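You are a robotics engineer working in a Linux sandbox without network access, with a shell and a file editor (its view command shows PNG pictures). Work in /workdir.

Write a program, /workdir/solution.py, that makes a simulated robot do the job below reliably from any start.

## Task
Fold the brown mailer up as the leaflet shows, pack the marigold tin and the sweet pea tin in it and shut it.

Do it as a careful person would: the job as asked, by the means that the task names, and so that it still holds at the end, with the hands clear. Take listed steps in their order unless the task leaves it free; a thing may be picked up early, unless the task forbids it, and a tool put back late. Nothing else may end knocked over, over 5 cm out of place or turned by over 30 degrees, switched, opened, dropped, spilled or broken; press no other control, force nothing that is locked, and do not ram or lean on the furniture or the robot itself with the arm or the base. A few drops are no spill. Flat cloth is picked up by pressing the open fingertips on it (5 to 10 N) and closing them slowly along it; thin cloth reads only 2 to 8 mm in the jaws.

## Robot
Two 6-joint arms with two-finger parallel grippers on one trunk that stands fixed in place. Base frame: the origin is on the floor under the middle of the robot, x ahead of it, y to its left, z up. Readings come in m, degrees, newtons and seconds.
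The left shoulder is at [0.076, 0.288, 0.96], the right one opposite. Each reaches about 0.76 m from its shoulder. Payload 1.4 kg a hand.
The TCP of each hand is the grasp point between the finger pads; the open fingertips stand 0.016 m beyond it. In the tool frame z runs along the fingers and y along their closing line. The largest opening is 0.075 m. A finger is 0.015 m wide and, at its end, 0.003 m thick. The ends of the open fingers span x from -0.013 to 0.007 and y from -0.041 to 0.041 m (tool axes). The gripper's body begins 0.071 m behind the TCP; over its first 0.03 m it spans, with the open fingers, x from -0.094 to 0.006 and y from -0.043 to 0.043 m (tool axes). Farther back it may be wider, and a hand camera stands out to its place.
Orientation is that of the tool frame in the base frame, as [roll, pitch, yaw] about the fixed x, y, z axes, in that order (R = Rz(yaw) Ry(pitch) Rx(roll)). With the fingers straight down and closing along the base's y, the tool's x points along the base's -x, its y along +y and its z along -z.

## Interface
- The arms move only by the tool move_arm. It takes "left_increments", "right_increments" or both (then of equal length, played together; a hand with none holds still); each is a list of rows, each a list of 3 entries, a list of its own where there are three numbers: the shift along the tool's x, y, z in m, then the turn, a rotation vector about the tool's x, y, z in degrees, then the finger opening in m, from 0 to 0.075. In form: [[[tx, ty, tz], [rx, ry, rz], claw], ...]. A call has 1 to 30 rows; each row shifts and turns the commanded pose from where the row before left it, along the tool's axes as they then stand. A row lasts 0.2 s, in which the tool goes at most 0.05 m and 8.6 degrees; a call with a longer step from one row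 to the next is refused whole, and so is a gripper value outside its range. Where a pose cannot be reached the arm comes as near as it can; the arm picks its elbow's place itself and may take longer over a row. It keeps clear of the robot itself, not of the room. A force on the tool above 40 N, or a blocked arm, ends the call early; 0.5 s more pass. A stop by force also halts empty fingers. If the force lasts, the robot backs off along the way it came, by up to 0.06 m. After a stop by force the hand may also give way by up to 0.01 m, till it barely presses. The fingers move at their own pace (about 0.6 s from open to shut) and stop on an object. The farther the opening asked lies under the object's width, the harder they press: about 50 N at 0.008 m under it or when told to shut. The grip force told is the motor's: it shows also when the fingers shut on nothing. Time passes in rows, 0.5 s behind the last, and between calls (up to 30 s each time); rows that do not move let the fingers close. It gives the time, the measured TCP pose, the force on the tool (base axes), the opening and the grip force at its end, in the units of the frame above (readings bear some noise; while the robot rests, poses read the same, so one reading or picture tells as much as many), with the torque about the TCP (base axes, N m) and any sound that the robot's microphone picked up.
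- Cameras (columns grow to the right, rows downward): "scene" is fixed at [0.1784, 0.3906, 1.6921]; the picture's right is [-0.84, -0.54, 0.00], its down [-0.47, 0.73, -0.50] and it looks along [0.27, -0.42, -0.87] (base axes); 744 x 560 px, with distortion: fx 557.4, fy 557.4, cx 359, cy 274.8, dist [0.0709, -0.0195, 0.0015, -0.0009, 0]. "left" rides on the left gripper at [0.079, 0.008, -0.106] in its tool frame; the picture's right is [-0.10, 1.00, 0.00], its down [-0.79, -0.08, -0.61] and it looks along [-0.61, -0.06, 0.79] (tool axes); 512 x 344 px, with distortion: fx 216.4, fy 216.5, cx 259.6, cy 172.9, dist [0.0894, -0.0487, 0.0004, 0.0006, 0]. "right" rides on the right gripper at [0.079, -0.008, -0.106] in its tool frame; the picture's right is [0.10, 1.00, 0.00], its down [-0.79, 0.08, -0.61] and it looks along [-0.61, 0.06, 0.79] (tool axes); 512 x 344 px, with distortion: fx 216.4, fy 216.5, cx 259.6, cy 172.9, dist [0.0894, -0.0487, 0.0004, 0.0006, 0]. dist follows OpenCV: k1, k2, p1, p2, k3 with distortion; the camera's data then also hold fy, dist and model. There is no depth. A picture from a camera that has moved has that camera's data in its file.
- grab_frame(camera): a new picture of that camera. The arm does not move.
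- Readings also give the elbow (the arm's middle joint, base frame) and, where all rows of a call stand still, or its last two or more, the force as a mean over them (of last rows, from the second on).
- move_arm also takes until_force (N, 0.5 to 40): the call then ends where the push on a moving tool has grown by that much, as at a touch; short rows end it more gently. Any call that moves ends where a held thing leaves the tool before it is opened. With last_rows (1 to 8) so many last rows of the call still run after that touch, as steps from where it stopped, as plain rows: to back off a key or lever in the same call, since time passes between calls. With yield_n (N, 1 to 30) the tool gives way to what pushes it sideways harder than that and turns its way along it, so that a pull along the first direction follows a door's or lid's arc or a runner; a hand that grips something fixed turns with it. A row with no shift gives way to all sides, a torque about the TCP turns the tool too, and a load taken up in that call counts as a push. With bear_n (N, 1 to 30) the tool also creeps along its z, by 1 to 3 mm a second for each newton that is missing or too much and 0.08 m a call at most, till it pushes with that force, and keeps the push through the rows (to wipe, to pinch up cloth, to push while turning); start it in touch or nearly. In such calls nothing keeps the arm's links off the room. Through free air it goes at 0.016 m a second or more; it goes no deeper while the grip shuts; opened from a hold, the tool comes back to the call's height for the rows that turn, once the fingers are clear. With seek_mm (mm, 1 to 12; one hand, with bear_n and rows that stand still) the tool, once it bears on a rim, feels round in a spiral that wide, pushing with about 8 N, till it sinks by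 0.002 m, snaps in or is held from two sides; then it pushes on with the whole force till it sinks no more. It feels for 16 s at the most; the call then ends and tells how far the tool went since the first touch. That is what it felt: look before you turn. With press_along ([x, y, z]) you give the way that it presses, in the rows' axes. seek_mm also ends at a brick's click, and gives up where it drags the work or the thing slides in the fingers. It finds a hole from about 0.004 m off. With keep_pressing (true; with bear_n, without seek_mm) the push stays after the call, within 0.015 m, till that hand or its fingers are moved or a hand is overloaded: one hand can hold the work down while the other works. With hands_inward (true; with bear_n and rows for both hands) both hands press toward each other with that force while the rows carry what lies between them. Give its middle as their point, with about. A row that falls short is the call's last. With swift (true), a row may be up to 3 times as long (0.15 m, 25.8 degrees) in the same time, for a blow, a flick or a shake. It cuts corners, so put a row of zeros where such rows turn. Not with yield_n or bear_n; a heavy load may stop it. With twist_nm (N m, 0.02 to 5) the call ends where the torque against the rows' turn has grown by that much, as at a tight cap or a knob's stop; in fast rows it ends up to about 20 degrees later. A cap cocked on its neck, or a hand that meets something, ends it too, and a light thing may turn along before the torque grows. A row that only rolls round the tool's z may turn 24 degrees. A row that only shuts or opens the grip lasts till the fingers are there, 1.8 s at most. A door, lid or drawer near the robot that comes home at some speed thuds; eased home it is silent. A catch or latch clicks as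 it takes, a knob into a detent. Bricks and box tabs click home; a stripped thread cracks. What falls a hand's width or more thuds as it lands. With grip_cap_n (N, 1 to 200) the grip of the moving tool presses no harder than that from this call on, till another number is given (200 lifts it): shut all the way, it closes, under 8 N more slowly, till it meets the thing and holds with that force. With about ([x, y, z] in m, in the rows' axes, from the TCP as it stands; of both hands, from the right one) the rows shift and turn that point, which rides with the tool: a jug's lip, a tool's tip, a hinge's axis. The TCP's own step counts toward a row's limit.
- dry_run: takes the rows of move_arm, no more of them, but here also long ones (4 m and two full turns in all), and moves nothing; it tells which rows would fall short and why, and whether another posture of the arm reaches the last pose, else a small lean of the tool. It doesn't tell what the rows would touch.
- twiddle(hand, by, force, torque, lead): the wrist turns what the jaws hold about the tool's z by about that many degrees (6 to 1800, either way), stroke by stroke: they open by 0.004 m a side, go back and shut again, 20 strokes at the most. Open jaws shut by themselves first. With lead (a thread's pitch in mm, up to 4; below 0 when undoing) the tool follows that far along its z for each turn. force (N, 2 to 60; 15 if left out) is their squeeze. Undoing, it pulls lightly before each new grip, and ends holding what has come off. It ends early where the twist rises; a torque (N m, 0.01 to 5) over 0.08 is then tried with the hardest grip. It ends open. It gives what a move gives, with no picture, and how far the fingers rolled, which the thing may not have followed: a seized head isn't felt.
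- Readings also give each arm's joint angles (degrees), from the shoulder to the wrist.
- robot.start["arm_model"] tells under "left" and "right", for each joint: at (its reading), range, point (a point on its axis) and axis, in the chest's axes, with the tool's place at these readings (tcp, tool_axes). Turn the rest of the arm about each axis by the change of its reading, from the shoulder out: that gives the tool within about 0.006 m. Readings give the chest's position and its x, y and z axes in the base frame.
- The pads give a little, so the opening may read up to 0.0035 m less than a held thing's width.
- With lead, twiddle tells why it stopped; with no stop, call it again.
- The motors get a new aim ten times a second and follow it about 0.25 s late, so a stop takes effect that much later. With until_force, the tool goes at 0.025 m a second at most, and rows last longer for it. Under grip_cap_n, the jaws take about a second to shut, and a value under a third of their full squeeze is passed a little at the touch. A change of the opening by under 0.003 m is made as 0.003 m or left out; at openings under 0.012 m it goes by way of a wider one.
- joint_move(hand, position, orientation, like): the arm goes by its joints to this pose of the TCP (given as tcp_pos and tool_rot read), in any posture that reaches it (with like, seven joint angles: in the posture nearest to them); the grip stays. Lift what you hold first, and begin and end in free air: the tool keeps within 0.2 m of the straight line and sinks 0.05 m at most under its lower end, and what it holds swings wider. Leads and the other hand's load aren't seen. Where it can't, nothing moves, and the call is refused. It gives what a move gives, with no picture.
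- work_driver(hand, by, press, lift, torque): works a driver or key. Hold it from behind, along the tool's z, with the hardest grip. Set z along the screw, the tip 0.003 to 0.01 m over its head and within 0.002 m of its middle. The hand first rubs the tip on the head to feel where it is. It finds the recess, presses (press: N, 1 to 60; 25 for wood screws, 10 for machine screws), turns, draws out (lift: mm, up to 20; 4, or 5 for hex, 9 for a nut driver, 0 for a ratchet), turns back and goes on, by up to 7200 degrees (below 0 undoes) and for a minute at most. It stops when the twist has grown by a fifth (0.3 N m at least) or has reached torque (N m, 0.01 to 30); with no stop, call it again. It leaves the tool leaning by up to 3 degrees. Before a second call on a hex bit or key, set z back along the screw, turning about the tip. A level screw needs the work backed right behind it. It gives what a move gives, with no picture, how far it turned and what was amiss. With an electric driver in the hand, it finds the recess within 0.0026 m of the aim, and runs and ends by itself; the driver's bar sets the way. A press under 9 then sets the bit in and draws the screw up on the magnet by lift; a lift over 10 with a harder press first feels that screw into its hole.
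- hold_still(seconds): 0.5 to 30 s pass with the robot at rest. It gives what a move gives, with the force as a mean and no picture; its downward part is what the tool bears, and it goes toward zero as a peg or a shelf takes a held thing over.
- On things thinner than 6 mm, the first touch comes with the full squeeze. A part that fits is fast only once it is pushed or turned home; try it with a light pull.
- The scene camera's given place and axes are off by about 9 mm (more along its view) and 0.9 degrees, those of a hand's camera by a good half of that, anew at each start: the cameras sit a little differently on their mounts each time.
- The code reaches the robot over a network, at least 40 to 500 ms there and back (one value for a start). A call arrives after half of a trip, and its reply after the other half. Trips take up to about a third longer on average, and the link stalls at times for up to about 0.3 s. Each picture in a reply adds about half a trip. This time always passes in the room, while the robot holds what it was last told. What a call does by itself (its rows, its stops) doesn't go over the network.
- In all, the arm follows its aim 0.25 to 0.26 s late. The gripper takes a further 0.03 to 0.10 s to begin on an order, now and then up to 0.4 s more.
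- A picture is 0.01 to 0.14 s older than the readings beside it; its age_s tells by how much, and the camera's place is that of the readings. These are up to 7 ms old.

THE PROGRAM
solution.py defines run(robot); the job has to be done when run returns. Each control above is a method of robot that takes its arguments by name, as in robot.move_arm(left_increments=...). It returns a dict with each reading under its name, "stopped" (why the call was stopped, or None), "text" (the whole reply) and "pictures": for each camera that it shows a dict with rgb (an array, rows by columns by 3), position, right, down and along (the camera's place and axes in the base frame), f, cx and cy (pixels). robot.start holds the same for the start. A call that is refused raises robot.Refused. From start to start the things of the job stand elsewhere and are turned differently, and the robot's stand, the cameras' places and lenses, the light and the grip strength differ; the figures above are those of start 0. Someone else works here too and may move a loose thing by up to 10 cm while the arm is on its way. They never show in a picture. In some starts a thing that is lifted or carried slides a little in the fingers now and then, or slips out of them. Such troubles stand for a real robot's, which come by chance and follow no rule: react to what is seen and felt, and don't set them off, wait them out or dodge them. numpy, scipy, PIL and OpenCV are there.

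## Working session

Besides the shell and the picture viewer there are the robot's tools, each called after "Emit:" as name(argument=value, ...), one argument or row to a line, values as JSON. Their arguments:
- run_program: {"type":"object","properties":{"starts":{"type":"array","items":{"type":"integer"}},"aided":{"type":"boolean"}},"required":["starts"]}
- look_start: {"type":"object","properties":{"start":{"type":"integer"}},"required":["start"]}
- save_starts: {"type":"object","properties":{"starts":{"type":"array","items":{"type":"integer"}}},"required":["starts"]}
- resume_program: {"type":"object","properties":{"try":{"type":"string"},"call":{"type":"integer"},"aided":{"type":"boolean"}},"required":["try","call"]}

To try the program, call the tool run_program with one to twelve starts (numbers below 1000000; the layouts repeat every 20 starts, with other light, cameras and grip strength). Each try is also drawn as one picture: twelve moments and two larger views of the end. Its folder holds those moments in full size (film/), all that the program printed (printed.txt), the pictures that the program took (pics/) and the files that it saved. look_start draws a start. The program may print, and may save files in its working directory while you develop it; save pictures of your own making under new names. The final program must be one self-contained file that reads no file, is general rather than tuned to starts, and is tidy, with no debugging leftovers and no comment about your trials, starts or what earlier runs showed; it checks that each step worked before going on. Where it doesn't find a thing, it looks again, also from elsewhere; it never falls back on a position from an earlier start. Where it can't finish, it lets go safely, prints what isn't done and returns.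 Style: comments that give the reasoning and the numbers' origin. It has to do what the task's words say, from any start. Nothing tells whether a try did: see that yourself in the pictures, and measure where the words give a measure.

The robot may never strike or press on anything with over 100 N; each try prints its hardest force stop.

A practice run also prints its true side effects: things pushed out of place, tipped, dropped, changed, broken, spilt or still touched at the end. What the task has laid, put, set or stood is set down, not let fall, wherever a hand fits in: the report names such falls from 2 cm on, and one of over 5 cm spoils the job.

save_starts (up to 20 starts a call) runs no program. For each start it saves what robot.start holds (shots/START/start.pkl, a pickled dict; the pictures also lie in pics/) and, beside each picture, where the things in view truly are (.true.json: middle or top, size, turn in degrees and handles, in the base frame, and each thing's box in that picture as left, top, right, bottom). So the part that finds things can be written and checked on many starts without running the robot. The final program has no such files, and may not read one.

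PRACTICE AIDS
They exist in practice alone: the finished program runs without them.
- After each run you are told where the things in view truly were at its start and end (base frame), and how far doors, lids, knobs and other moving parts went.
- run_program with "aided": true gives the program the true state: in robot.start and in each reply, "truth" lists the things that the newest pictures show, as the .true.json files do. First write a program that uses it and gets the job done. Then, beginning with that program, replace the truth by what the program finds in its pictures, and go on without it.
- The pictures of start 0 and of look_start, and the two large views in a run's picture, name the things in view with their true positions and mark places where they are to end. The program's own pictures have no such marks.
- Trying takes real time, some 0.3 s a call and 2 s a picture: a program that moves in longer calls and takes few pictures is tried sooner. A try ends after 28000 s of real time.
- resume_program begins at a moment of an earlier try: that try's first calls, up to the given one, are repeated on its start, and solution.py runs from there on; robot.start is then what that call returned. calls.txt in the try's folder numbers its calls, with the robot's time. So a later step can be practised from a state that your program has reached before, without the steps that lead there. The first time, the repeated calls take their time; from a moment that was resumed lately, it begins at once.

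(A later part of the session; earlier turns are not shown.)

```bash
cd /workdir; cat src/g_strokes.py src/h_bench.py
```

```text
FRONT, BACK = -Y, Y
# The flaps that are prised off the table: a point of the free edge, the way out over it, and how far off the crease is.
PRISED = {"left inner": ((-193, 0), -X, 50.3), "right inner": ((193, 0), X, 50.3),
          "front": ((25, -105.4), FRONT, 51.9), "tuck": ((0, 257), BACK, 47.2)}
HOOKED = 55     # a side flap whose two upper creases add up to more than this has been rolled over before


def side_of(name):
    return 1 if name.startswith("right") else -1


def tilted(out, tilt):
    return turn(np.cross(Z, out), tilt)


def blend(table, count):
    """Rows of numbers filled in evenly, `count` steps from each given row to the next."""
    table = np.array(table, float)
    return [row for a, b in zip(table, table[1:]) for row in np.linspace(a, b, count + 1)[1:]]


def prise_key(name, notches, reach, tilt, height=CARD, press=0, **more):
    """The jaws so many notches wider than a flap, the outer tip `reach` beyond its edge, then tilted about the inner tip."""
    edge, out, length = PRISED[name]
    gap, swing = length + notches * NOTCH, tilted(out, tilt)
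    pivot = vec(*edge, height) + (reach - gap - FINGER) * out
    return Key(pivot + swing @ out * (gap / 2 + FINGER), swing, gap, -press * Z, **more)


def prise_roll(name, notches):
    return [prise_key(name, notches, 0, -angle, press=16, angles={name: angle}) for angle in (5, 21, 37)]


def prise_stroke(name):
    """Starts a flap that lies flat. One fingertip presses the card at the crease, the other stands on the table
    and is shut against the flap's edge; then the hand rolls about the crease and friction carries the edge up.
    From 37 degrees the flap sinks back to about 13. The hand lands 3 degrees tilted, as the outer tip stands lower."""
    key, up = partial(prise_key, name, 7), dict(angles={name: 14})
    return Stroke(leanings(PRISED[name][1], range(-24, 25, 6), 0.3), above=[key(7, 3, 45, touching=False)],
                  near=[key(7, 3, 10)], land=[key(7, 3, press=22)], roll=prise_roll(name, 0),
                  away=[key(19, -37, press=4, **up), key(19, -37, 12, **up), key(19, -18, 50, **up)])


def hold_stroke(spot, shifts):
    """Shut fingertips press the floor on the table, hard enough for some 7 N of friction."""
    above = [Key(spot + 75 * Z, touching=False)]
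    return Stroke(pointings(range(0, 56, 11), shifts), above=above, near=[Key(spot + 10 * Z)],
                  press=[Key(spot), Key(spot + CARD * Z, force=-12 * Z)], away=[Key(spot + 10 * Z)] + above)


def wedge_runs(edge, out):
    """Shut fingers, laid low, slide under an edge that has been prised up."""
    key = lambda reach, height, **more: Key(edge + reach * out + (height + 2.4) * Z, tilted(out, WEDGE), **more)
    return dict(above=[key(16, 45, touching=False)], near=[key(12, 8), key(7, 0.5)], under=[key(-5, 0.5)])


def wall_key(name, out, along, radius, angle, tilt, pushing=True, **others):
    """A fingertip on the outer face of the front or back wall."""
    angles = {name: angle, **others}
    point, way = on_panel(name, angles, along, out[1] * (53.5 + radius), FINGER)
    # The crease takes about 50 N mm to start and twice that when folded right over; past 140 degrees
    # the flat ears meet the side flaps and have to be bent back as well.
    torque = 45 + 0.35 * angle + 7.5 * max(angle - 138, 0)
    return Key(point, tilted(out, tilt), force=pushing * way * torque / radius, angles=angles)


def overfold_runs(name, out, along, radius, others=lambda angle: {}):
    """Card springs back by up to 66 degrees, so a wall that is to stand has to go to about 150."""
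    key = lambda angle, pushing: wall_key(name, out, along, np.interp(angle, (72, 125), (radius, 41)), angle, 50, pushing,
                                          **others(angle))
    stands = {name: 91, **others(91), **{f'{side} {name} ear': -30 for side in ('left', 'right')}}
    back = [key(a, False) for a in np.linspace(155, 70, 9)]
    for left in back[-3:]:
        left.angles = stands
    clear = vec(along, 0, 0) + 90 * out
    return dict(over=[key(a, True) for a in np.linspace(72, 165, 13)], back=back,
                away=[Key(clear + h * Z, tilted(out, 50), angles=stands, touching=False) for h in (40, 70)])


def front_stroke():
    along = 25      # beside the notch
    rise = [wall_key("front", FRONT, along, *row) for row in blend([(47, 5, WEDGE), (46, 35, WEDGE), (42, 65, 50)], 4)]
    return Stroke(leanings(FRONT, range(-30, 31, 10)), **wedge_runs(vec(along, -105.4, 0), FRONT), rise=rise,
                  **overfold_runs("front", FRONT, along, 40))


def back_stroke():
    """The back wall has no free edge. So the fingertip lifts the tuck's edge, and slides down under lid and
    wall as these get steep enough to make room for the hand. It slides in a zigzag, which turns most of its friction
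    sideways: dragging straight down, that would hold the wall down and fold the lid instead."""
    rise, sways = [], [0] * 5 + [15, -15] * 7 + [0]
    path = blend([(252, 0, 0, 12), (250, 16, 15, 15), (200, 24, 22, 12), (155, 46, 21, 12), (89, 66, 8, 12)], 5)
    for u, (v, back, lid, tuck) in zip(sways, path):
        angles = dict(back=back, lid=lid, tuck=tuck)
        point, way = on_panel("tuck" if v > 209.8 else "lid" if v > 105.4 else "back", angles, u, v, FINGER)
        rise.append(Key(point, tilted(BACK, WEDGE), force=way * (60 + 0.35 * back) / (v - 53.5), angles=angles))
    # In the end the lid comes to lie on the hand that holds the floor, and gives a little there.
    lid = lambda angle: dict(lid=np.clip(132 - angle, -33, 6), tuck=np.clip(140 - angle, -14, 11))
    return Stroke(leanings(BACK, range(-30, 31, 10)), **wedge_runs(vec(0, 257, 0), BACK), rise=rise,
                  **overfold_runs("back", BACK, 0, 35, lid))


def ear_stroke(name, angles):
    """A fingertip sweeps the ear round its upright crease, and so far on that it springs back to square.

    It pushes low down, leans away from the ear and keeps the fingers' flare from its top edge: a push higher up would tip
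    the wall in and jam the ear on the side flap. Behind, the hand has to come in under the lid's wing, and turns along
    to bring its wide side past it.
    """
    side, wall = side_of(name), -1 if "front" in name else 1

    def key(radius, angle, now, torque=0, height=None, **more):
        turned = max(angle, 0)
        height = np.interp(angle, (-40, 0, 70, 150), (20, 8, 16, 22)) if height is None else height
        point, way = on_panel(name, {**angles, name: angle}, side * (83.4 + radius), wall * (53.5 + height), 5)
        heading, tilt = (17 - 0.43 * turned, 42 + 0.08 * turned) if wall > 0 else (0.3 * turned - 35, 33)
        swing = turn(Z, side * heading) @ tilted(side * X, tilt)
        return Key(point, swing, force=way * torque / radius, angles={name: now}, **more)

    rest = angles.get(name, 0)
    flare_away = [(grasp(jaws(turn(Z, -side * spin) @ (side * Y))), abs(spin - 30) / 10) for spin in (15, 30, 45)]
    return Stroke(leanings(side * X, range(-10, 11, 5), 0.2) if wall > 0 else flare_away,
                  above=[key(42, rest - 22, rest, height=72, touching=False)],
                  near=[key(40, rest - 22, rest, touching=False)],
                  over=[key(38, a, a + 10, 15 + 0.15 * a) for a in np.linspace(rest, 168, 15)],
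                  back=[key(38, a, max(a + 10, 85)) for a in np.linspace(153, 55, 7)],
                  away=[key(55, 50, 85, height=h, touching=False) for h in (30, 75)])


def square_stroke(name, angles):
    """Folding the ears tips their wall outward, and they then stand too high for a side flap to roll over them.
    So the jaws take one of them by its faces, and turn it with the wall till it stands on the floor."""
    out, now = FRONT if name == "front" else BACK, min(angles[name], 88)

    def key(angle, height=28, gap=CARD, press=0, **more):
        swing = tilted(out, 90 - angle)
        return Key(53.5 * out + swing @ (height * Z - 27 * out), swing, gap, -press * Z, {name: min(angle, 90)}, **more)

    return Stroke(leanings(X, range(-56, 57, 8), 0.1, [(-84, 0, 0), (84, 0, 0)]),
                  above=[key(now, 75, 30, touching=False)], near=[key(now, gap=30)], shut=[key(now)],
                  right=[key(angle, press=3) for angle in np.linspace(now, 95, 5)[1:]],
                  away=[key(90, height, 30, touching=height < 50) for height in (28, 75)])


def side_angles(side, outer, top, inner):
    """Once a side flap is upright, it holds the ears square, and they hold the front and back wall."""
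    held = dict.fromkeys(("front", "back", f"{side} front ear", f"{side} back ear"), 90) if outer >= 90 else {}
    return {**held, f"{side} outer": min(outer, 90), f"{side} top": top, f"{side} inner": inner}


def flap_key(side, radius, outer, top, inner, tilt, gap=0, off=0, **more):
    """The inner fingertip on the side flap's last panel, or `off` it."""
    out, angles = side_of(side) * X, side_angles(side, outer, top, inner)
    point, way = on_panel(f"{side} inner", {**angles, f"{side} outer": outer}, out[0] * (142.7 + radius), 0, 1.2 + off)
    swing, force = tilted(out, tilt), (off == 0) * way * (35 + 0.25 * inner) / radius
    return Key(point + swing @ out * (gap + FINGER) / 2, swing, gap, force, angles, **more)


def side_grasps(side):
    return leanings(side_of(side) * X, range(-48, 49, 6), 0.1, [(0, v, 0) for v in (-20, -10, 0, 10, 20)])


def flap_stroke(side):
    """Raises the side flap until the outer wall stands against the ears. Let go, it sinks back to about 50 degrees."""
    out, sunk = side_of(side) * X, (50, 14, 14)
    rise = blend([(45, 0, 0, 12, WEDGE), (44, 25, 6, 17, WEDGE), (42, 60, 16, 26, 45), (38, 95, 30, 30, 30)], 5)
    return Stroke(side_grasps(side), **wedge_runs(193 * out, out), rise=[flap_key(side, *row) for row in rise],
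                  back=[flap_key(side, *row, off=2) for row in blend([rise[-1], (35, *sunk, 35)], 5)],
                  away=[flap_key(side, r, *sunk, 35, off=25, touching=False) for r in (35, 60)])


def roll_stroke(side, angles):
    """The inner of two open fingers rolls the flap over the ears. The jaws come down astride the wall, which takes
    the inner wall down. Shut lightly and slid down the wall, they drag its tabs into the floor's slots.

    A flap that has been rolled before and has sprung out again stays hooked. Then the outer finger raises the wall.
    """
    out, (outer, top, inner) = side_of(side) * X, (angles[f"{side} {part}"] for part in ("outer", "top", "inner"))

    def astride(height, gap, top, inner, down=0):
        """The outer finger lies along the wall's outer face, at u = 86.5."""
        return Key((86.5 - gap / 2) * out + height * Z, gap=gap, force=-down * Z, angles=side_angles(side, 90, top, inner))

    def propping(outer, tilt, gap, hook, back=0, **more):
        """The outer fingertip on the outer wall, or drawn `back` from it."""
        swing, folds = tilted(out, tilt), side_angles(side, outer, hook / 2, hook / 2)
        point, way = on_panel(f"{side} outer", folds, out[0] * 126, 0, 1.2 + (back > 0) * 6)
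        return Key(point + swing @ (back * Z - (gap + FINGER) / 2 * out), swing, gap, (back == 0) * 2 * way, folds, **more)

    if top + inner < HOOKED:
        now = min(outer, 88), top, inner
        over = blend([(27, *now, 30), (27, 92, 28, 24, 20), (27, 92, 48, 42, 5), (28, 92, 58, 52, 0)], 5)
        first = dict(above=[flap_key(side, 70, *now, 30, 46, 25, touching=False)],
                     near=[flap_key(side, 27, *now, 30, 46, 18, touching=False)], over=[flap_key(side, *row, 46) for row in over])
    else:
        now, hook = min(outer, 88), partial(max, top + inner)
        over = blend([(now, WEDGE, 75, hook(0)), (90, WEDGE, 75, hook(0)), (90, 48, 50, hook(62)), (90, 28, 42, hook(82)),
                      (90, 8, 39, hook(106))], 4)
        first = dict(above=[propping(now, WEDGE, 75, hook(0), 55, touching=False)],
                     near=[propping(now, WEDGE, 75, hook(0), 1)], over=[propping(*row) for row in over])
    done = side_angles(side, 90, 90, 90)
    return Stroke(side_grasps(side), **first,
                  down=[astride(32, 40, 66, 62, 2), astride(15, 37, 74, 70, 2)],
                  shut=[astride(h, gap, 94 - 0.55 * gap, 94.5 - 0.65 * gap) for h, gap in ((15, 27), (24, 17), (27, 7))],
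                  home=[astride(h, 6.5, 90, 90, down) for h, down in ((25, 10), (21, 14))],
                  away=[Key(83.3 * out + h * Z, gap=30, angles=done, touching=h < 50) for h in (22, 75)])


def home_stroke(side):
    """Shut fingertips, set with their width across a side wall, press on its top."""
    key = lambda height, **more: Key(vec(83.3 * side_of(side), 0, 53.5 + height), **more)
    return Stroke(leanings(BACK, range(-24, 25, 8), 0.3, [(0, v, 0) for v in (-20, -10, 0)]), above=[key(50, touching=False)],
                  near=[key(8)], press=[key(1), key(0, force=-18 * Z)], away=[key(8), key(50, touching=False)])


def wing_stroke(side, angles):
    """The front one of two open fingers sweeps the wing round, low down so that the lid does not fold instead.
    Then the other finger is behind the lid, and the jaws fold the wing right over."""
    name, sign, lid = f"{side} wing", side_of(side), angles["lid"]

    def key(fold, radius, gap, give=0, height=44, off=0, **more):
        folds = {"back": 90, "lid": lid + give, name: fold}
        point, way = on_panel(name, folds, sign * (78 + radius), 105.4 + height, 1.5 + off)
        force = (off == 0 and fold < 135) * way * (35 + 0.2 * fold) / radius
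        return Key(point + (gap + FINGER) / 2 * BACK, gap=gap, force=force, angles=folds, **more)

    rest = angles.get(name, 0)
    give = np.interp(rest, (0, 35), (24, 14))      # the lid yields by some 25 degrees before a fresh crease does
    sweep = blend([(rest, 28, 48, 0, 36), (max(rest, 35), 31, 50, give, 40), (max(rest, 65), 32, 52, give - 2, 45),
                   (100, 31, 52, give / 3, 46), (125, 29, 44, 0, 44)], 3)
    shut = [key(fold, 28, gap) for fold, gap in ((140, 22), (160, 12), (172, 6))]
    away = [Key(vec(sign * u, 40, w), gap=70, angles={name: 95}, touching=u < 120) for u, w in ((62, 92), (100, 105), (135, 135))]
    above, near = (key(rest, 28, 48, 0, 36, 18, touching=False) for _ in range(2))
    above.frame[:3, 3] += 40 * sign * X + 30 * Z
    return Stroke(leanings(BACK, [sign * lean for lean in range(-80, -49, 5)], 0), above=[above], near=[near],
                  sweep=[key(*row) for row in sweep], shut=shut, away=away)


def tuck_stroke(angles, bent, rest):
    """The jaws take the tuck by its faces. That lets them set the folds of back wall, lid and tuck all at once:
    first to `bent`, then to about where these will spring back to."""
    def key(back, lid, tuck, radius=31, gap=CARD, **more):
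        folds = dict(back=back, lid=lid, tuck=tuck)
        T = panel_poses(folds)["tuck"]
        return Key(apply(T, (0, 209.8 + radius, CARD / 2)), T[:3, :3] @ turn(X, -90), gap, angles=folds, **more)

    now = angles["back"], angles["lid"], angles["tuck"]
    return Stroke(leanings(Y, range(-60, 61, 10), 0.05, [(u, 0, 0) for u in (-40, 0, 40)]),
                  above=[key(*now, 80, gap=55, touching=False)], near=[key(*now, gap=55)], shut=[key(*now)],
                  bend=[key(*row) for row in blend([now, bent], 10)], back=[key(*row) for row in blend([bent, rest], 5)],
                  away=[key(*rest, r, gap=40, touching=r < 50) for r in (31, 80)])


def tin_stroke(spot, grasps, opening, lift):
    """Down to a tin's place and up again, with the fingertips at half its height."""
    key = lambda height: Key(spot + (TIN_HEIGHT / 2 + height) * Z, gap=opening, touching=False)
    return Stroke(grasps, above=[key(lift)], near=[key(30), key(8)], down=[key(0)], away=[key(0), key(30), key(lift)])


def tin_grasp(lean):
    """The pads' middles, 6 mm behind the tips, lie on the tin's axis."""
    R = jaws(Y, 0, lean)
    return grasp(R, 6 * R[:, 2] * [1, 1, 0])


def all_round(G, cost=0, pitch=10):
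    return [(pose(0 * Z, turn(Z, way)) @ G, cost) for way in range(0, 360, pitch)]


def pick_stroke(tin, box, grasps):
    return tin_stroke(apply(inverse(box), tin.place[:3, 3] + (tin.height - TIN_HEIGHT) * Z), grasps, 75, 50)


def tuck_key(lid, tuck, spare=6, off=0, **more):
    """The front finger on the tuck's outer face, or `off` it; the hand so tilted that the other is `spare` over the lid."""
    folds, gap, radius = dict(back=90, lid=lid, tuck=tuck), 40, 33
    point, way = on_panel("tuck", folds, 0, 209.8 + radius, 1 + off)
    swing = tilted(FRONT, np.degrees(np.arcsin((radius * sin(tuck) + spare) / gap)) + lid - 90)
    push = (off == 0) * np.clip(0.045 * (tuck - 55), 0, 2.6)
    # Past a right angle that push tends to open the lid, which the other finger, 55 mm from the hinge, has to make up for.
    down = (tuck > 90) * max(45 - push * (radius + 104.4 * cos(tuck)), 0) / 55
    return Key(point + swing @ BACK * gap / 2, swing, gap, push * way + down * on_panel("lid", folds, 0, 0)[1], folds, **more)


def lower_stroke(angles):
    """Folds the lid half down, so that it springs back to about 25 degrees and leaves room for a hand behind it."""
    def key(lid, tuck, off=0, **more):
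        point = on_panel("tuck", dict(back=90, lid=lid, tuck=tuck), 0, 209.8 + 34, FINGER + off)[0]
        return Key(point, tilted(FRONT, 0.3 * (lid + tuck) - 14), angles=dict(lid=lid, tuck=tuck), **more)

    lid, tuck = angles["lid"], angles["tuck"]
    return Stroke(leanings(FRONT, range(-40, 41, 10), 0.1), above=[key(lid, tuck, 40, touching=False)],
                  near=[key(lid, tuck, 12, touching=False)], draw=[key(*row) for row in blend([(lid, tuck), (58, tuck + 12)], 10)],
                  away=[key(a, tuck, off) for a, off in ((50, 2), (38, 2), (25, 4), (25, 45))])


def lid_stroke(angles):
    """The front one of two open fingers bends the tuck in while the other keeps the lid from rising. Once the tuck
    is inside, the front finger rises over the wall and lets it go, and the finger on top presses the lid home.

    At first the lid has to give way faster than the tuck, or the fingertip would slip toward the crease. The tuck's
    edge clears the front wall from a bend of 102 degrees on; 130 is aimed at, as each mm of play costs two.
    """
    def on_top(lid, tilt, gap, down, off=0, **more):
        folds, swing = dict(back=90, lid=lid, tuck=min(180 - lid, 105)), tilted(FRONT, tilt)
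        return Key(on_panel("lid", folds, 0, 160, off)[0] + swing @ FRONT * gap / 2, swing, gap, -down * Z, folds, **more)

    lid, tuck = angles["lid"], angles["tuck"]
    low = min(lid + 22, 53)
    draw = blend([(lid, tuck, 6), (low, tuck + 13, 5), (low + 2, max(tuck + 20, 85), 3), (low + 3, 130, 1), (72, 130, 1)], 4)
    return Stroke(leanings(FRONT, range(-40, 41, 10), 0.1), above=[tuck_key(lid, tuck, off=40, touching=False)],
                  near=[tuck_key(lid, tuck, off=12, touching=False)], draw=[tuck_key(*row) for row in draw],
                  press=[on_top(72, 12, 46, 1.5), on_top(72, 3, 66, 1.5), on_top(82, 1, 66, 3), on_top(91, 0, 66, 6)],
                  away=[on_top(90, 0, 66, 0, off, touching=off < 50) for off in (0, 10, 60)])


def stop_stroke():
    """Shut fingertips stand against the back wall, so that the box cannot slide away from a push on the tuck."""
    key = lambda off, height, **more: Key(vec(0, 54.3 + off, height), **more)
    clear = [key(15, 35, touching=False), key(30, 70, touching=False)]
    return Stroke(pointings(range(11, 67, 11)), above=clear[1:], near=clear[:1], press=[key(1.5, 38)], away=clear)


def carry_stroke(way, grasps, point, swing=np.eye(3)):
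    """The jaws take standing card by its faces, and slide the box along `way`, its poses in its present frame."""
    key = lambda height, moved=np.eye(4), gap=CARD, **more: Key(point + height * swing[:, 2], swing, gap, moved=moved, **more)
    return Stroke(grasps, above=[key(55, gap=40, touching=False)], near=[key(0, gap=40)], shut=[key(0)],
                  slide=[key(3, T) for T in way[:-1]] + [key(0, way[-1])],
                  away=[key(height, way[-1], gap=30, touching=height == 0) for height in (0, 55)])


def wall_carry(way, sides):
    """By the front wall, or by a finished side wall. With a way that goes nowhere the jaws just hold the box."""
    grasps = leanings(FRONT, range(-50, 51, 10), 0.1, [(u, -54, 0) for u in (-45, -25, 25, 45)])
    grasps += leanings(X, range(-50, 51, 10), 0.1, [(u, v, 0) for u in (-83, 83) for v in (-25, 0)]) * sides
    return carry_stroke(way, grasps, 27 * Z)


def tuck_carry(way, angles):
    """By the tuck, while the lid stands up. The empty box is so light that the creases below hardly give."""
    T = panel_poses(angles)["tuck"]
    grasps = leanings(Y, range(-50, 51, 10), 0.1, [(u, 0, 0) for u in (-30, 0, 30)])
    return carry_stroke(way, grasps, apply(T, (0, 232, CARD / 2)), T[:3, :3] @ turn(X, -90))


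def drag_stroke(way, spot, press=12):
    """Shut fingertips press the flat blank at a spot, and draw that along `way`, the blank's poses in its present frame.
    The hand does not turn along. The card's friction on the table is some 0.45 of the press."""
    key = lambda height, moved=np.eye(4), **more: Key(spot + height * Z, moved[:3, :3].T, moved=moved, **more)
    moves = np.diff([apply(T, spot) for T in [np.eye(4), *way]], axis=0)
    slide = [key(CARD, T, force=press * (0.45 * move / max(np.linalg.norm(move), 2) - Z)) for T, move in zip(way, moves)]
    return Stroke(pointings((0, 12, 24)), above=[key(60, touching=False)], near=[key(10)], press=[key(CARD, force=-press * Z)],
                  slide=slide, away=[key(h, way[-1]) for h in (CARD, 10, 60)])


class Grip:
    """A stroke as one arm plays it, with the grasp that was chosen."""

    def __init__(self, bench, arm, stroke, G):
        self.bench, self.arm, self.stroke = bench, arm, stroke
        self.chosen, self.G, self.pinching = G, G @ pose(-arm.extra * Z), False

    def poses(self, keys):
        return [self.bench.box @ key.frame @ self.G for key in keys]

    def stations(self, run):
        keys = self.stroke.runs[run]
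        return zip(self.poses(keys), [self.bench.box[:3, :3] @ key.force for key in keys])

    def come(self):
        first = self.stroke.keys[0]
        self.bench.travel(self.arm, self.poses([first])[0], 0 if self.pinching else first.gap)

    def play(self, run, gap=None, step=7, swing=5, **options):
        """Plays a run, given by its name or as keys."""
        keys = self.stroke.runs[run] if isinstance(run, str) else run
        gap = 0 if self.pinching else [key.gap for key in keys] if gap is None else gap
        self.arm.move(self.poses(keys), gap,
                      [self.bench.box[:3, :3] @ key.force for key in keys], step=step, swing=swing, **options)

    def pinch(self, run, force):
        """Shuts the jaws where a run ends. With a cap on their force they take about a second over it."""
        self.pinching = True
        self.play(self.stroke.runs[run][-1:], grip_cap_n=force)
        self.arm.read(self.arm.robot.hold_still(seconds=0.7))

    def take_hold(self):
        self.play("near", step=20, free=True)
        if "shut" in self.stroke.runs:
            self.pinch("shut", 20)
        else:
            self.play("press", step=3)

    def let_go(self):
        self.pinching = False
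        self.play(self.stroke.runs["away"][:1], grip_cap_n=200)
        self.play("away", step=10)

    def insist(self, run, beyond=0, way=None):
        """Pushes on, along the force or another `way`, until the fingertips read as being at a run's last key,
        or so far `beyond` it. Returns by how much they still fall short."""
        key, more = self.stroke.runs[run][-1], 0
        way = unit(key.force) if way is None else way
        lag = lambda: beyond + (key.frame - inverse(self.bench.box) @ self.arm.pose() @ inverse(self.G))[:3, 3] @ way
        for _ in range(4):
            if lag() < 1 or more > 14:
                break
            more = min(more + lag(), 15)
            self.arm.move(self.bench.box @ pose(more * way) @ key.frame @ self.G, key.gap,
                          self.bench.box[:3, :3] @ key.force, step=4)
        return lag()


class Bench:
    """The two arms and what is known of the table; moves the hands about without knocking anything."""

    def __init__(self, robot):
        self.robot = robot
        self.arms = {hand: Arm(robot, hand) for hand in ("left", "right")}
        self.arms["left"].partner, self.arms["right"].partner = self.arms["right"], self.arms["left"]
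        self.box, self.angles = None, {}
        self.guesses = []       # what else the folds may be, after a step and before it has been looked at
        self.leeway = 0         # by how much plans may cut into their distance from the card
        self.things, self.edge = {}, 0      # whatever else stands on the table, and the x of its near edge

    def margin(self, boxes, card):
        """How far the card keeps from other things and from the robot, and its floor from the table's edge."""
        nearest = lambda points: (boxes[:, 0, :3] @ points.T).min(1, initial=1e3) + boxes[:, 0, 3]
        return np.min([room_among(self.things.values(), boxes, card), nearest(corners("floor")) - self.edge,
                       nearest(card[card[:, 2] > 50]) - 150, nearest(card.mean(0)[None]) - self.edge - 25], 0)

    def rest_pose(self, arm):
        side = -arm.chain.sense
        return pose(vec(300, 530 * side, TABLE + 215), turn(Z, 20 * side) @ jaws(Y))

    def room_for(self, arm, gap):
        """A function that tells how clear the arm and its load keep of everything, at the worst of some poses."""
        other = arm.partner.pose()[None], arm.partner.chain.balls(arm.partner.pose()[None])
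        points = np.vstack([arm_points(other[0][0], arm.partner.gap, other[1][0])] +
                           [apply(self.box, card_points({**self.angles, **guess}))
                            for guess in [{}, *self.guesses] if self.box is not None])

        def room(poses):
            load, balls = np.vstack([apply(T, arm.load) for T in poses]), arm.chain.balls(poses)
            return min(arm_room(self.things.values(), arm, poses, gap).min(), cdist(load, points).min(initial=99),
                       *(thing.distance(load).min(initial=99) for thing in self.things.values()), arms_apart((poses, balls), other),
                       *(min(hand_clearance(T, gap, points), apply(T, HAND_CORNERS)[:, 2].min() - TABLE,
                             wrist_clearance(own, points, TABLE)) for T, own in zip(poses, balls)))

        return room

    def travel(self, arm, T, gap=None):
        """Through free air, straight by the joints or by the shortest detour over the table that keeps clear."""
        opening = arm.opening if gap is None else gap
        room, first, last = self.room_for(arm, arm.gap if len(arm.load) else opening), arm.aim, arm.posture(T)
        ends = np.array([arm.goal(), T])
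        need, spare = min(20, room(ends) - 3), min(0, arm.slack(ends).min()) - 1
        clear = lambda poses: arm.slack(poses).min() > spare and room(poses) > need
        lifts = [vec(0, -a, b, c, 0, 0) for a in (0, 12, 24, 36) for b, c in ((0, 0), (-15, 15), (15, 0))]
        bound = lambda q: np.clip(q, *(arm.chain.limits + [3, -3]).T)
        rest = arm.posture(self.rest_pose(arm))
        ways = [[first, bound(first + a), *via, bound(last + b), last] for a in lifts for b in lifts for via in ([], [rest])]
        ways.sort(key=lambda way: abs(np.diff(way, axis=0) * vec(1, 1, 1, 0.5, 0.5, 0.2)).sum())
        known = {}
        for way in ways:
            legs = [(a, b) for a, b in zip(way, way[1:]) if abs(a - b).max() > 0.01]
            for a, b in legs:
                key = (a.tobytes(), b.tobytes())
                known[key] = known[key] if key in known else clear(np.array(arm.between(a, b)))
                if not known[key]:
                    break
            else:
                arm.move([P for a, b in legs for P in arm.between(a, b)] + [T], opening, step=45, swing=8, free=True)
                return arm.make_sure()
        raise NoWay(f"there is no free way for the {arm.hand} hand")

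    def withdraw(self, arm):
        """Backs a hand out of whatever it was doing, along its fingers or else upward."""
        T, room = arm.pose(), self.room_for(arm, arm.gap)
        if room(T[None]) > 12 and not arm.push.any():
            return
        with suppress(Trouble):
            arm.move(T, min(arm.gap + 12 * (arm.gap > 0.8), 75), grip_cap_n=200)
        ways = [nudge(T, np.r_[75 * unit(way), 0, 0, 0]) for way in (-T[:3, 2], Z - T[:3, 2], Z, Z + X - T[:3, 2])]
        for away in sorted(ways, key=lambda away: arm.slack(away[None])[0] < 0):
            with suppress(Trouble):
                return arm.move(away, step=8)

    def park(self, arm):
        if np.linalg.norm(difference(arm.goal(), self.rest_pose(arm))) > 5:
            self.travel(arm, self.rest_pose(arm))
```

```bash
cd /workdir; cat src/i_steps.py src/l_watch.py src/l_xsurvey.py src/m_mover.py
```

```text
def floor_hold(spots):
    return hold_stroke(vec(0, 0, 0), [(u, v, 0) for u, v in spots])


def prise_step(name, angles):
    return Step(angles, prise_stroke(name))


def wall_step(name, angles):
    stroke, clear = (front_stroke(), (5, 18)) if name == "front" else (back_stroke(), (-24, -36))
    return Step(angles, stroke, floor_hold(product((-35, 0, 35), clear)))


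def side_hold(side):
    return floor_hold((-side_of(side) * u, v) for u in (20, 45, 65) for v in (-15, 15))


def ear_step(name, angles):
    return Step(angles, ear_stroke(name, angles), side_hold(name))


def square_step(name, angles):
    return Step(angles, square_stroke(name, angles))


def flap_step(side, angles):
    return Step(angles, flap_stroke(side), side_hold(side))


def roll_step(side, angles):
    return Step(angles, roll_stroke(side, angles), side_hold(side))


def home_step(side, angles):
    return Step(angles, home_stroke(side))


def wing_step(side, angles):
    return Step(angles, wing_stroke(side, angles), floor_hold((-side_of(side) * u, v) for u in (0, 25, 50) for v in (-25, 0)))


def straighten_step(angles):
    """For when the lid has folded in place of the back wall. From 24 degrees the other way it springs back to flat."""
    return Step(angles, tuck_stroke(angles, (58, -24, 8), (48, -8, 5)), floor_hold(product((-35, 0, 35), (-24, -36))))


def tuck_step(angles):
    """The tuck must not go beyond 105 degrees: it is its spring against the front wall that keeps the lid shut.
    The lid is bent back meanwhile, which spares the wrist a wide swing and leaves room for packing."""
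    return Step(angles, tuck_stroke(angles, (90, -62, 105), (90, -29, 58)), wall_carry([np.eye(4)], sides=True))


class Packing(Step):
    """Sets a tin down in the box. The hand must lean alike when it picks it up, for the tin to stay level."""

    def __init__(self, angles, name, spot, bench):
        self.angles, self.name, grasps, tin = angles, name, [], bench.things[name]
        self.arm = min(bench.arms.values(), key=lambda arm: np.linalg.norm(arm.chain.points[0] - tin.place[:3, 3]))
        for lean in range(-27, 28, 9):
            pick = pick_stroke(tin, bench.box, all_round(tin_grasp(lean)))
            merit = merit_of(*pick.reach(self.arm, bench.box[None], self.without_tin(bench), True, pick.keys)).max()
            grasps += all_round(tin_grasp(lean), 12 * (1 - cos(lean)) + np.clip(6 - merit, 0, 30), 15)
        super().__init__(angles, tin_stroke(vec(*spot, CARD), grasps, 60, 66), hands=[self.arm.hand])

    def without_tin(self, bench):
        around = copy(bench)
        around.things = {name: thing for name, thing in bench.things.items() if name not in (self.name, "board")}
        return around

    def pick(self, put, box, bench):
        """The merit and the grasp for taking the tin, given the grip that is to put it down."""
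        stroke = pick_stroke(bench.things[self.name], box, all_round(put.chosen)).among(self.angles)
        return stroke.choose(self.arm, box, self.without_tin(bench))

    def plan(self, box, bench, margin=6):
        plan = super().plan(box, bench, margin)
        merit = self.pick(plan[1], box, bench)[0] if plan else NO_GO
        return (min(plan[0], merit + 3), *plan[1:]) if merit > NO_GO / 2 else None


def lower_step(angles):
    return Step(angles, lower_stroke(angles), then=lid_step({**angles, "lid": 26}))


def lid_step(angles):
    return Step(angles, lid_stroke(angles), stop_stroke())


def sightings(arm, target, distances):
    """Tool poses that have the target above the fingers in the hand's picture: from all round, in all rolls."""
    camera = arm.mount @ pose(0 * Z, turn(X, 18))
    axes = np.array([turn(Z, way) @ turn(Y, 180 - slant) @ turn(Z, roll)
                     for way in range(0, 360, 30) for slant in (10, 27, 44) for roll in range(0, 360, 30)])
    return np.concatenate([pose(target - distance * axes[:, :, 2], axes) @ inverse(camera) for distance in distances])


class Watcher(Bench):
    """Takes the pictures, and keeps what is known of the box up to date."""

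    def __init__(self, robot):
        super().__init__(robot)
        self.scene, self.casts = camera_pose(robot.start["pictures"]["scene"]), {}
        self.doubts = dict(scene=(15, 1.5), left=(15, 4), right=(15, 4))      # in mm and degrees, till calibrated
        self.trail = []         # where else the box may have been left on a slide
        self.locked = {}        # the folds that the latched side walls hold

    def look(self, camera):
        picture, arm = self.robot.grab_frame(camera=camera)["pictures"][camera], self.arms.get(camera)
        if arm:     # the picture comes with a fresher reading of the arm's pose
            arm.q = arm.chain.solve(camera_pose(picture) @ inverse(arm.given_mount), arm.q)[0]
        parts = [BEAM_POINTS] + [part for each in self.arms.values() for part in each.parts(each is not arm)]
        view = View(picture, arm.pose() @ arm.mount if arm else self.scene, self.doubts[camera], parts, self.casts.get(camera))
        self.casts[camera], view.name = view.cast, camera
        view.discount(lambda spots: np.all([spots[:, 0] > self.edge, np.linalg.norm(spots[:, :2] - (350, 100), axis=1) < 650] +
                                           [thing.beside(spots) > 12 for thing in self.things.values()], 0))
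        return view

    def look_at(self, target, arms=None, distances=(300, 370, 450), liking=lambda arm, poses: 0, room=35):
        """Takes a picture from the best of the poses in reach: near, liked, and not far from where the arm is."""
        choices = []
        for arm in arms or self.arms.values():
            poses = sightings(arm, target, distances)
            slack = arm.slack(poses)
            usable = (slack > 2) & ((poses @ arm.mount)[:, 0, 3] > 150)       # further back, the beam is in the picture
            poses, slack = poses[usable], slack[usable]
            far = np.linalg.norm((poses @ arm.mount)[:, :3, 3] - target, axis=1)
            way = abs(arm.chain.rough(poses)[0] - arm.aim) @ vec(1, 1, 1, 0.5, 0.5, 0.2)
            merits = np.minimum(slack, 8) - far / 20 - way / 40 + liking(arm, poses)
            choices += [(merit, arm, T) for merit, T in zip(merits, poses)]
        rooms, stops = {arm: self.room_for(arm, 75) for arm in self.arms.values()}, 0
        for _, arm, T in sorted(choices, key=lambda choice: -choice[0]):
            if stops < 3 and rooms[arm](T[None]) > room and apply(T, HAND_CORNERS)[:, 2].min() > TABLE + 50:
                try:
                    self.travel(arm, T, 75)
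                    return arm, self.look(arm.hand)
                except Trouble as trouble:
                    stops += not isinstance(trouble, NoWay)
        raise Trouble("no hand can get a view")

    def look_round(self, shape, points, views):
        """One more view of these points of the box: from where they are least hidden, and well off the views so far."""
        target = (points.min(0) + points.max(0)) / 2

        def liking(arm, poses):
            eyes, which = np.unique(np.round((poses @ arm.mount)[:, :3, 3]), axis=0, return_inverse=True)
            shown = np.array([1 - (shape.hits(eye, points) < -1.2).any(0).mean() for eye in eyes])
            near = cdist(eyes - target, [view.camera[:3, 3] - target for view in views] + [Z], "cosine").min(1)
            return (25 * shown + np.minimum(np.degrees(np.arccos(1 - near)), 55) / 3)[which]

        return self.look_at(target, None, (260, 320, 400), liking)[1]

    def inspect(self):
        """Finds out how the box lies and is folded: as it was, or as one of the guesses has it, or in between."""
        self.angles = {**{name: 0 for guess in self.guesses for name in guess}, **self.angles}
        changes = {name: abs(angle - self.angles[name]) for guess in self.guesses[:1] for name, angle in guess.items()}
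        worked = {name for name, change in changes.items() if change > 14 or change == max(changes.values())}
        states = [Shape(self.box, {**self.angles, **guess, **self.locked}) for guess in [*self.guesses, {}]]
        shown = [k for k, name in enumerate(NAMES) if name in worked or not worked]
        points, views = states[0].points[np.isin(EDGE_PANEL[states[0].used], shown)], []
        for searches in (SEARCHES[2:], SEARCHES[1:], SEARCHES):
            for _ in range(2):
                views.append(self.look_round(states[0], points[::len(points) // 40 + 1], views))
                self.park(self.arms[views[-1].name])
            views.append(self.look("scene"))
            box = max([self.box, *self.trail], key=lambda box: Shape(box, states[0].angles).score(views))
            _, shape, fitted = max((estimate(Shape(box, state.angles), views, worked, self.locked, searches) for state in states),
                                   key=itemgetter(0))
            if agreement(shape, fitted)[0] > 0.55:
                self.box, self.angles, self.guesses, self.trail = shape.box, {**shape.angles, **self.locked}, [], []
                return
            worked, views = set(self.angles), views[-3:]
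        raise Trouble("the pictures do not show how the box stands")

    def aim_at_box(self, arm):
        """A hand's own camera tells best where the box is for that hand."""
        doubt = [5, 5, 2] + [2 if name in self.angles and name not in self.locked else 1e-3 for name in HINGES]
        shape, _, views = fit(Shape(self.box, self.angles), [self.look(arm.hand)], doubt, (16, 12, 8, 5, 3, 2, 2))
        share, count = agreement(shape, views)
        if share > 0.5:
            self.box = shape.box
        elif count > 40 and share < 0.35:
            raise Trouble("the box is not where it was")


class Surveyor(Watcher):
    """Finds what is on the table, and measures the robot against the flat blank."""

    def __init__(self, robot):
        super().__init__(robot)
        self.packed = {}        # where in the box each tin has been seen

    def survey(self):
        for _ in range(4):
            try:
                self.find_blank()
                return self.find_things(self.measure_arms())
            except Trouble as trouble:
                print(f"Looking again: {trouble}.")
            for arm in self.arms.values():
                self.withdraw(arm)
        raise Trouble("the things on the table could not be made out")

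    def measure_arms(self):
        """Calibrates both arms and the scene camera, and returns the views. They disagree if the blank is moved meanwhile."""
        shots, touches, views = [], [], []
        for arm in self.arms.values():
            self.park(arm.partner)
            postures = [arm.chain.home]
            for distances in [(340, 420)] * 2 + [(210, 260, 340)] * 6:
                views += self.add_shot(arm, distances, postures, shots)
                self.box, misses = calibrate(shots, touches, self.box)
            if sum(shot[0] is arm and miss < 6 for shot, miss in zip(shots, misses)) < 5 or sum(np.greater(misses, 6)) > 2:
                raise Trouble("the pictures of the flat mailer do not agree with each other")
            shots = list(compress(shots, np.less(misses, 6)))
            touches.append(self.touch(arm))
            self.box = calibrate(shots, touches, self.box)[0]
        for arm in self.arms.values():
            self.park(arm)
            self.doubts[arm.hand] = (1, 0.25)
        for view in views:
            view.camera = self.box @ view.camera
        seen = self.camera_on_blank(self.look("scene"))
        if seen:
            self.scene, self.doubts["scene"] = self.box @ seen[0], (4, 0.4)
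        return views

    def find_things(self, views):
        """The table's edge, the leaflet beyond the blank, and the tins on their board."""
        x, y, _ = placement(self.box)
        views.append(self.look("scene"))
        self.edge = find_edge(views, (x, y))
        leaflet = find_leaflet(views[-1:], (x + 300, y, 0))
        if leaflet is None:
            leaflet = find_leaflet([self.look_at(vec(x + 250, y, TABLE + 60), distances=(450, 520))[1]], (x + 300, y, 0))
        if leaflet is not None:
            self.things["leaflet"] = Thing(leaflet @ pose(200 * X), vec(200, 220), 4, 280, 0.5)
        for name in TINS:
            self.seek_tin(name, views[-1:])
        a, b = (self.things[name].place[:2, 3] for name in TINS)
        self.things["board"] = Thing(placed(*(a + b) / 2, angle_of(*b - a) + 90), vec(55, 100), 0, BOARD)
        self.note_board(self.look_at(vec(*(a + b) / 2, TABLE))[1])

    def note_board(self, view):
        board = self.things.get("board")
        place = board and find_board([view], placement(board.place))
        if place is not None:
            board.place = place

    def note_tin(self, name, view, near, span):
        """Looks for a tin round a place; it stands on the board, unless it is seen off it, or in the box."""
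        foot, place = BOARD, find_tin(name, view, near, span, BOARD)
        if place is not None and "board" in self.things and self.things["board"].beside(place[:3, 3]) > 0:
            foot, place = 0, find_tin(name, view, place[:2, 3], 24, 0)
        if place is None:
            return None
        self.things[name], spot = Thing(place, vec(0, 0), TIN_RADIUS, foot + TIN_HEIGHT), apply(inverse(self.box), place[:3, 3])
        self.packed.pop(name, None)
        if (abs(spot[:2]) < (60, 33)).all():       # the inside, less a tin's radius, and 7 mm for what is seen amiss
            self.packed[name] = spot
            del self.things[name]
        return place[:3, 3]

    def seek_tin(self, name, views):
        """Finds a tin roughly in these views or in new ones from all over the table, and then from close by."""
        far = (self.look_at(vec(max(x, self.edge + 150), y, TABLE), distances=(400, 460))[1]
               for x, y in product((350, 520), (-150, -350, 100, 350)))
        for view in chain(views, far):
            near = self.note_tin(name, view, (self.edge + 250, 0), 480)
            if near is not None:
                view = self.look_at(near + 30 * Z, distances=(230, 300, 400), liking=lambda arm, poses: -20 * (poses @ arm.mount)[:, 2, 2])[1]
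                self.note_board(view)
                if self.note_tin(name, view, near[:2], 60) is not None:
                    return
            self.things.pop(name, None)
            self.packed.pop(name, None)
        raise Trouble(f"the {name} is nowhere to be seen")

    def find_blank(self):
        views = [self.look("scene")]
        for arm in self.arms.values():
            self.park(arm)
        for x, y in ((330, 150), (330, 400), (330, -150), (450, 100)):
            arm, view = self.look_at(vec(x, y, TABLE), distances=(400, 460), liking=lambda arm, poses: -poses[:, 0, 3] / 20)
            views += [view, self.look("scene")]
            self.park(arm)
            place = search(views, lambda view: view.card, FLAT, (380, 100, 0), (210, 420, 174), (21, 21, 12))[0]
            found = [self.blank_in(view, place) for view in views]
            place, share = max(found, key=lambda pair: pair[1])
            if share > 0.6:
                self.box = placed(*place)
                # Till the leaflet is found, the hands keep to this side of the blank's far end.
                self.things["leaflet"] = Thing(placed(place[0] + 500, place[1], 0), vec(300, 600), 0, 330, 0.3)
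                return
        raise Trouble("the mailer is nowhere to be seen")

    def blank_in(self, view, near):
        """Where one view has the blank, and the share of it that it shows there."""
        for spans, steps in (((64, 64, 16), (8, 8, 4)), ((9, 9, 4), (3, 3, 1))):
            near, share = search([view], lambda view: view.card, FLAT, near, spans, steps)
        return near, share

    def camera_on_blank(self, view):
        """The view's camera in the blank's frame and the covariance of that, or None if it does not show the blank."""
        place, share = self.blank_in(view, placement(self.box))
        view.camera = self.box @ inverse(placed(*place)) @ view.camera
        shape, covariance, (view,) = fit(Shape(self.box, {}), [view], FIXED, (30, 30, 24, 18, 14, 10, 7, 5, 3, 2, 2))
        agreed, count = agreement(shape, [view])
        if share > 0.25 and agreed > 0.6 and count > 50:
            return inverse(self.box) @ view.camera, covariance[-6:, -6:]
        return None

    def add_shot(self, arm, distances, postures, shots):
        """Looks at the blank in a posture that differs as much as may be from the earlier ones.
        Returns the view, if it is any good, with its camera in the blank's frame."""
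        unlike = lambda arm, poses: cdist(*(q * vec(1, 1, 1, 1, 1, 0.35) for q in (arm.chain.rough(poses)[0], postures))).min(1) / 3
        view = self.look_at(apply(self.box, 30 * Y), [arm], distances, unlike)[1]
        postures.append(arm.q)
        seen = self.camera_on_blank(view)
        if seen:
            # The joints' play adds about 1 mm and 0.3 degrees to what the picture leaves open.
            weights = np.linalg.inv(np.linalg.cholesky(seen[1] + np.diag(np.repeat((1, 0.3), 3) ** 2)))
            marks = fingertip_marks(arm.gap)
            pixels = [find_fingertip(view.picture, near) for near in project(view.picture, arm.mount, marks)]
            found = [pixel is not None for pixel in pixels]
            shots.append((arm, arm.q, seen[0], weights, marks[found], np.reshape(list(compress(pixels, found)), (-1, 2)), view.picture))
            view.camera = seen[0]
        return [view] if seen else []

    def touch(self, arm):
        """Sets the shut fingertips lightly on the card, which tells their length."""
        stroke = floor_hold(product((-110, 0, 110), (-30, 30)))
        plan = Step({}, stroke, hands=[arm.hand]).plan(self.box, self, -100)
        if not plan:
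            raise Trouble(f"the {arm.hand} hand cannot reach the mailer")
        grip = plan[1]
        grip.come()
        grip.play("near", step=20, free=True)
        arm.settle()
        grip.play([Key(CARD * Z, force=-4 * Z)], step=3)
        touch = arm, arm.q, apply(inverse(grip.chosen), apply(grip.chosen, 16 * Z) * [1, 1, 0])
        grip.play("away", step=10)
        return touch


PLACES = np.array(list(product(range(225, 560, 25), range(-30, 451, 30), range(-180, 180, 15))), float)
BOXES = np.array([placed(*place) for place in PLACES])
# Where a hand may press the blank, as long as the wall that the spot hangs on lies flat.
DRAG_SPOTS = [(None, 115, 0), (None, 50, -35), ("front", 105, -75), ("back", 105, 75), ("back", 50, 130), ("back", 50, 190)]
MOVE_COST = 7       # so much merit is given up rather than move the box
GOOD_ENOUGH = 1.5   # some 7 degrees of slack and 7 mm of room


def turned_near(place, other):
    """The same place, with its yaw counted so that it is within half a turn of the other's."""
    return place - 360 * np.round((place - other)[..., 2:] / 360) * Z


def haul(place, other):
    """How far apart two places of the box are; a degree counts as 3 mm."""
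    return np.linalg.norm((turned_near(place, other) - other) * [1, 1, 3], axis=-1)


def arc(place, other):
    """The box's poses on the even curve from one place to another, on which it turns about a fixed pole."""
    *chord, swing = turned_near(other, place) - place
    parts = np.linspace(0, 1, int(haul(place, other) / 14) + 2)[1:]
    lengths = parts * np.sinc(parts * swing / 360) / np.sinc(swing / 360)
    shifts = lengths[:, None] * (turn(Z, (parts - 1) * swing / 2) @ vec(*chord, 0))
    return pose(vec(*place[:2], TABLE) + shifts, turn(Z, place[2] + parts * swing))


class Mover(Surveyor):
    """The arms cannot point back at their shoulders, so the box has to be turned and shifted to suit each step."""

    def __init__(self, robot):
        super().__init__(robot)
        self.charts = {}
        self.tried = defaultdict(list)      # for each task, where the box lay at each attempt

    def outlook(self, tasks):
        """What each place is worth for these tasks to come, if the box is moved whenever that pays."""
        worth = np.zeros(len(PLACES))
        for task in reversed(tasks):
            if task.name not in self.charts:
                self.charts[task.name] = task.step(task.before).chart(BOXES, self)
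            worth += self.charts[task.name] - self.charts[task.name].max()
            worth = np.maximum(worth - worth.max(), -MOVE_COST)
        return worth

    def way_to(self, goal):
        """The first leg of a free way for the box, which may go round one corner; None if there is no such way."""
        now, card = placement(self.box), thinned(card_points(self.angles, RIMS), 8)
        margin = min(15, self.margin(self.box[None], card)[0] - 2)
        corners = PLACES[self.margin(BOXES, card) > 15]
        for corner in [goal, *corners[np.argsort(haul(corners, now) + haul(corners, goal))[:600]]]:
            if haul(now, corner) > 5 and self.margin(np.vstack([arc(now, corner), arc(corner, goal)]), card).min() > margin:
                return list(inverse(self.box) @ arc(now, corner))
        return None

    def best_place(self, step, chart, later):
        worth = chart - chart.max() + self.outlook(later) - haul(PLACES, placement(self.box)) / 150
        for arm in self.arms.values() if self.angles.get("back", 0) < 70 else ():      # it takes both hands to fetch it back
            worth -= np.interp(cdist(PLACES[:, :2], arm.chain.points[:1, :2])[:, 0], (620, 760), (0, 8))
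        for _ in range(25):
            k = worth.argmax()
            if chart[k] <= NO_GO / 2:
                break
            plan = step.plan(BOXES[k], self)
            if plan and plan[0] > chart[k] - 4 and self.way_to(PLACES[k]):
                return PLACES[k], plan[0]
            worth[haul(PLACES, PLACES[k]) < 50] -= 3       # its neighbours are likely to fail alike
            worth[k] = -np.inf
        raise NoWay("there is no place for the box where the arms can work on it")

    def arrange(self, task, later):
        """Where no plan keeps well clear of the card, one that grazes it has to do."""
        for self.leeway in (0, 5):
            with suppress(NoWay):
                return self.bring_to_hand(task, later)
        self.leeway = 12
        return self.bring_to_hand(task, later)

    def bring_to_hand(self, task, later):
        """Returns the grips for a task, once the box lies where it can be done, and not where it has failed twice."""
        goal, promised = None, np.inf
        shunned = lambda places: sum(8 * (haul(places, place) < 70) for place in self.tried[task.name][1:])
        for slides in range(10):
            step, now = task.step(self.angles), placement(self.box)
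            margin = min(6, self.margin(self.box[None], card_points(self.angles, RIMS))[0] - 5)       # no worse than it lies
            chart, plan = step.chart(BOXES, self) - shunned(PLACES), step.plan(self.box, self, margin)
            arrived = goal is not None and haul(now, goal) < 25
            if plan and (arrived or plan[0] - shunned(now) > min(chart.max() - MOVE_COST, GOOD_ENOUGH, promised - 3) - slides / 2):
                return plan[1:]
            try:
                if goal is None or arrived:
                    goal, promised = self.best_place(step, chart, later)
                self.slide_toward(goal)
            except NoWay:
                if plan:
                    return plan[1:]
                raise
        raise Trouble("the box does not get to its place")

    def drag_steps(self, way):
        """Two fingertips of one hand only skid when they try to turn the blank; so each hand takes a spot of its own.
        These are the steps for the three handiest pairs of spots. The hand with the shorter way only presses lightly,
        as the card under it brakes the turn."""
        spots = [vec(side * u, v, 0) for side in (-1, 1) for wall, u, v in DRAG_SPOTS if self.angles.get(wall, 0) < 5]
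        lie = np.array([apply(T, spots) for T in (self.box, self.box @ way[-1])])
        far = [np.linalg.norm(lie[..., :2] - handy, axis=-1).max(0) ** 2 for handy in ((380, 330), (380, -330))]
        pairs = sorted((left + right, k, m) for (k, left), (m, right) in product(*map(enumerate, far))
                       if np.linalg.norm(spots[k] - spots[m]) > 190)
        lengths = np.linalg.norm(lie[1] - lie[0], axis=1) + 1
        drag = lambda own, other: drag_stroke(way, spots[own], 3 + 12 * lengths[own] / max(lengths[own], lengths[other]))
        return [Step(self.angles, drag(k, m), drag(m, k), ["left"]) for _, k, m in pairs[:3]]

    def slide_steps(self, way):
        if self.angles.get("front", 0) > 60:
            return [Step(self.angles, wall_carry(way, len(self.locked) > 10))]
        if self.angles.get("back", 0) > 70:
            return [Step(self.angles, tuck_carry(way, self.angles)), *self.drag_steps(way)]
        return self.drag_steps(way)

    def fetch_steps(self):
        """A flat blank that lies too far out for both hands is drawn toward the middle by one, and may turn as it likes."""
        now = placement(self.box)
        if self.angles.get("back", 0) < 30 and abs(now[1]) > 250:
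            for x in (0, -40, 40):
                way = arc(now, now + (x, -100 * np.sign(now[1]), 0))
                if self.margin(way[-1:], FLAT)[0] > 10:
                    way = list(inverse(self.box) @ way)
                    yield way, Step(self.angles, drag_stroke(way, 35 * Y))

    def slide_toward(self, goal):
        """Slides the box as far along its way as the hands can in one go."""
        way = self.way_to(goal) or []
        ways = [way[:count] for count in range(len(way), 0, -max(1, len(way) // 8))]
        choices = chain(((way, step) for way in ways for step in self.slide_steps(way)), self.fetch_steps())
        for way, step in choices:
            plan = step.plan(self.box, self, -20)
            if plan:
                break
        else:
            raise NoWay("no hand can slide the box")
        _, grip, mate = plan
        self.begin(grip, mate).take_hold()
        self.trail = [self.box] + [self.box @ T for T in way]
        if mate:
            grip.arm.move_together(zip(grip.stations("slide"), mate.stations("slide")))
            mate.let_go()
        else:
            grip.play("slide", step=20)
        grip.let_go()
        self.box = self.box @ way[-1]
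        self.inspect()

    def begin(self, grip, holder=None):
        """Brings the hands to their strokes; each checks with its own camera where the box is before it goes down."""
        self.park(grip.arm if holder else grip.arm.partner)
        if holder:
            holder.come()
            self.aim_at_box(holder.arm)
            holder.take_hold()
        grip.come()
        self.aim_at_box(grip.arm)
        return grip
```

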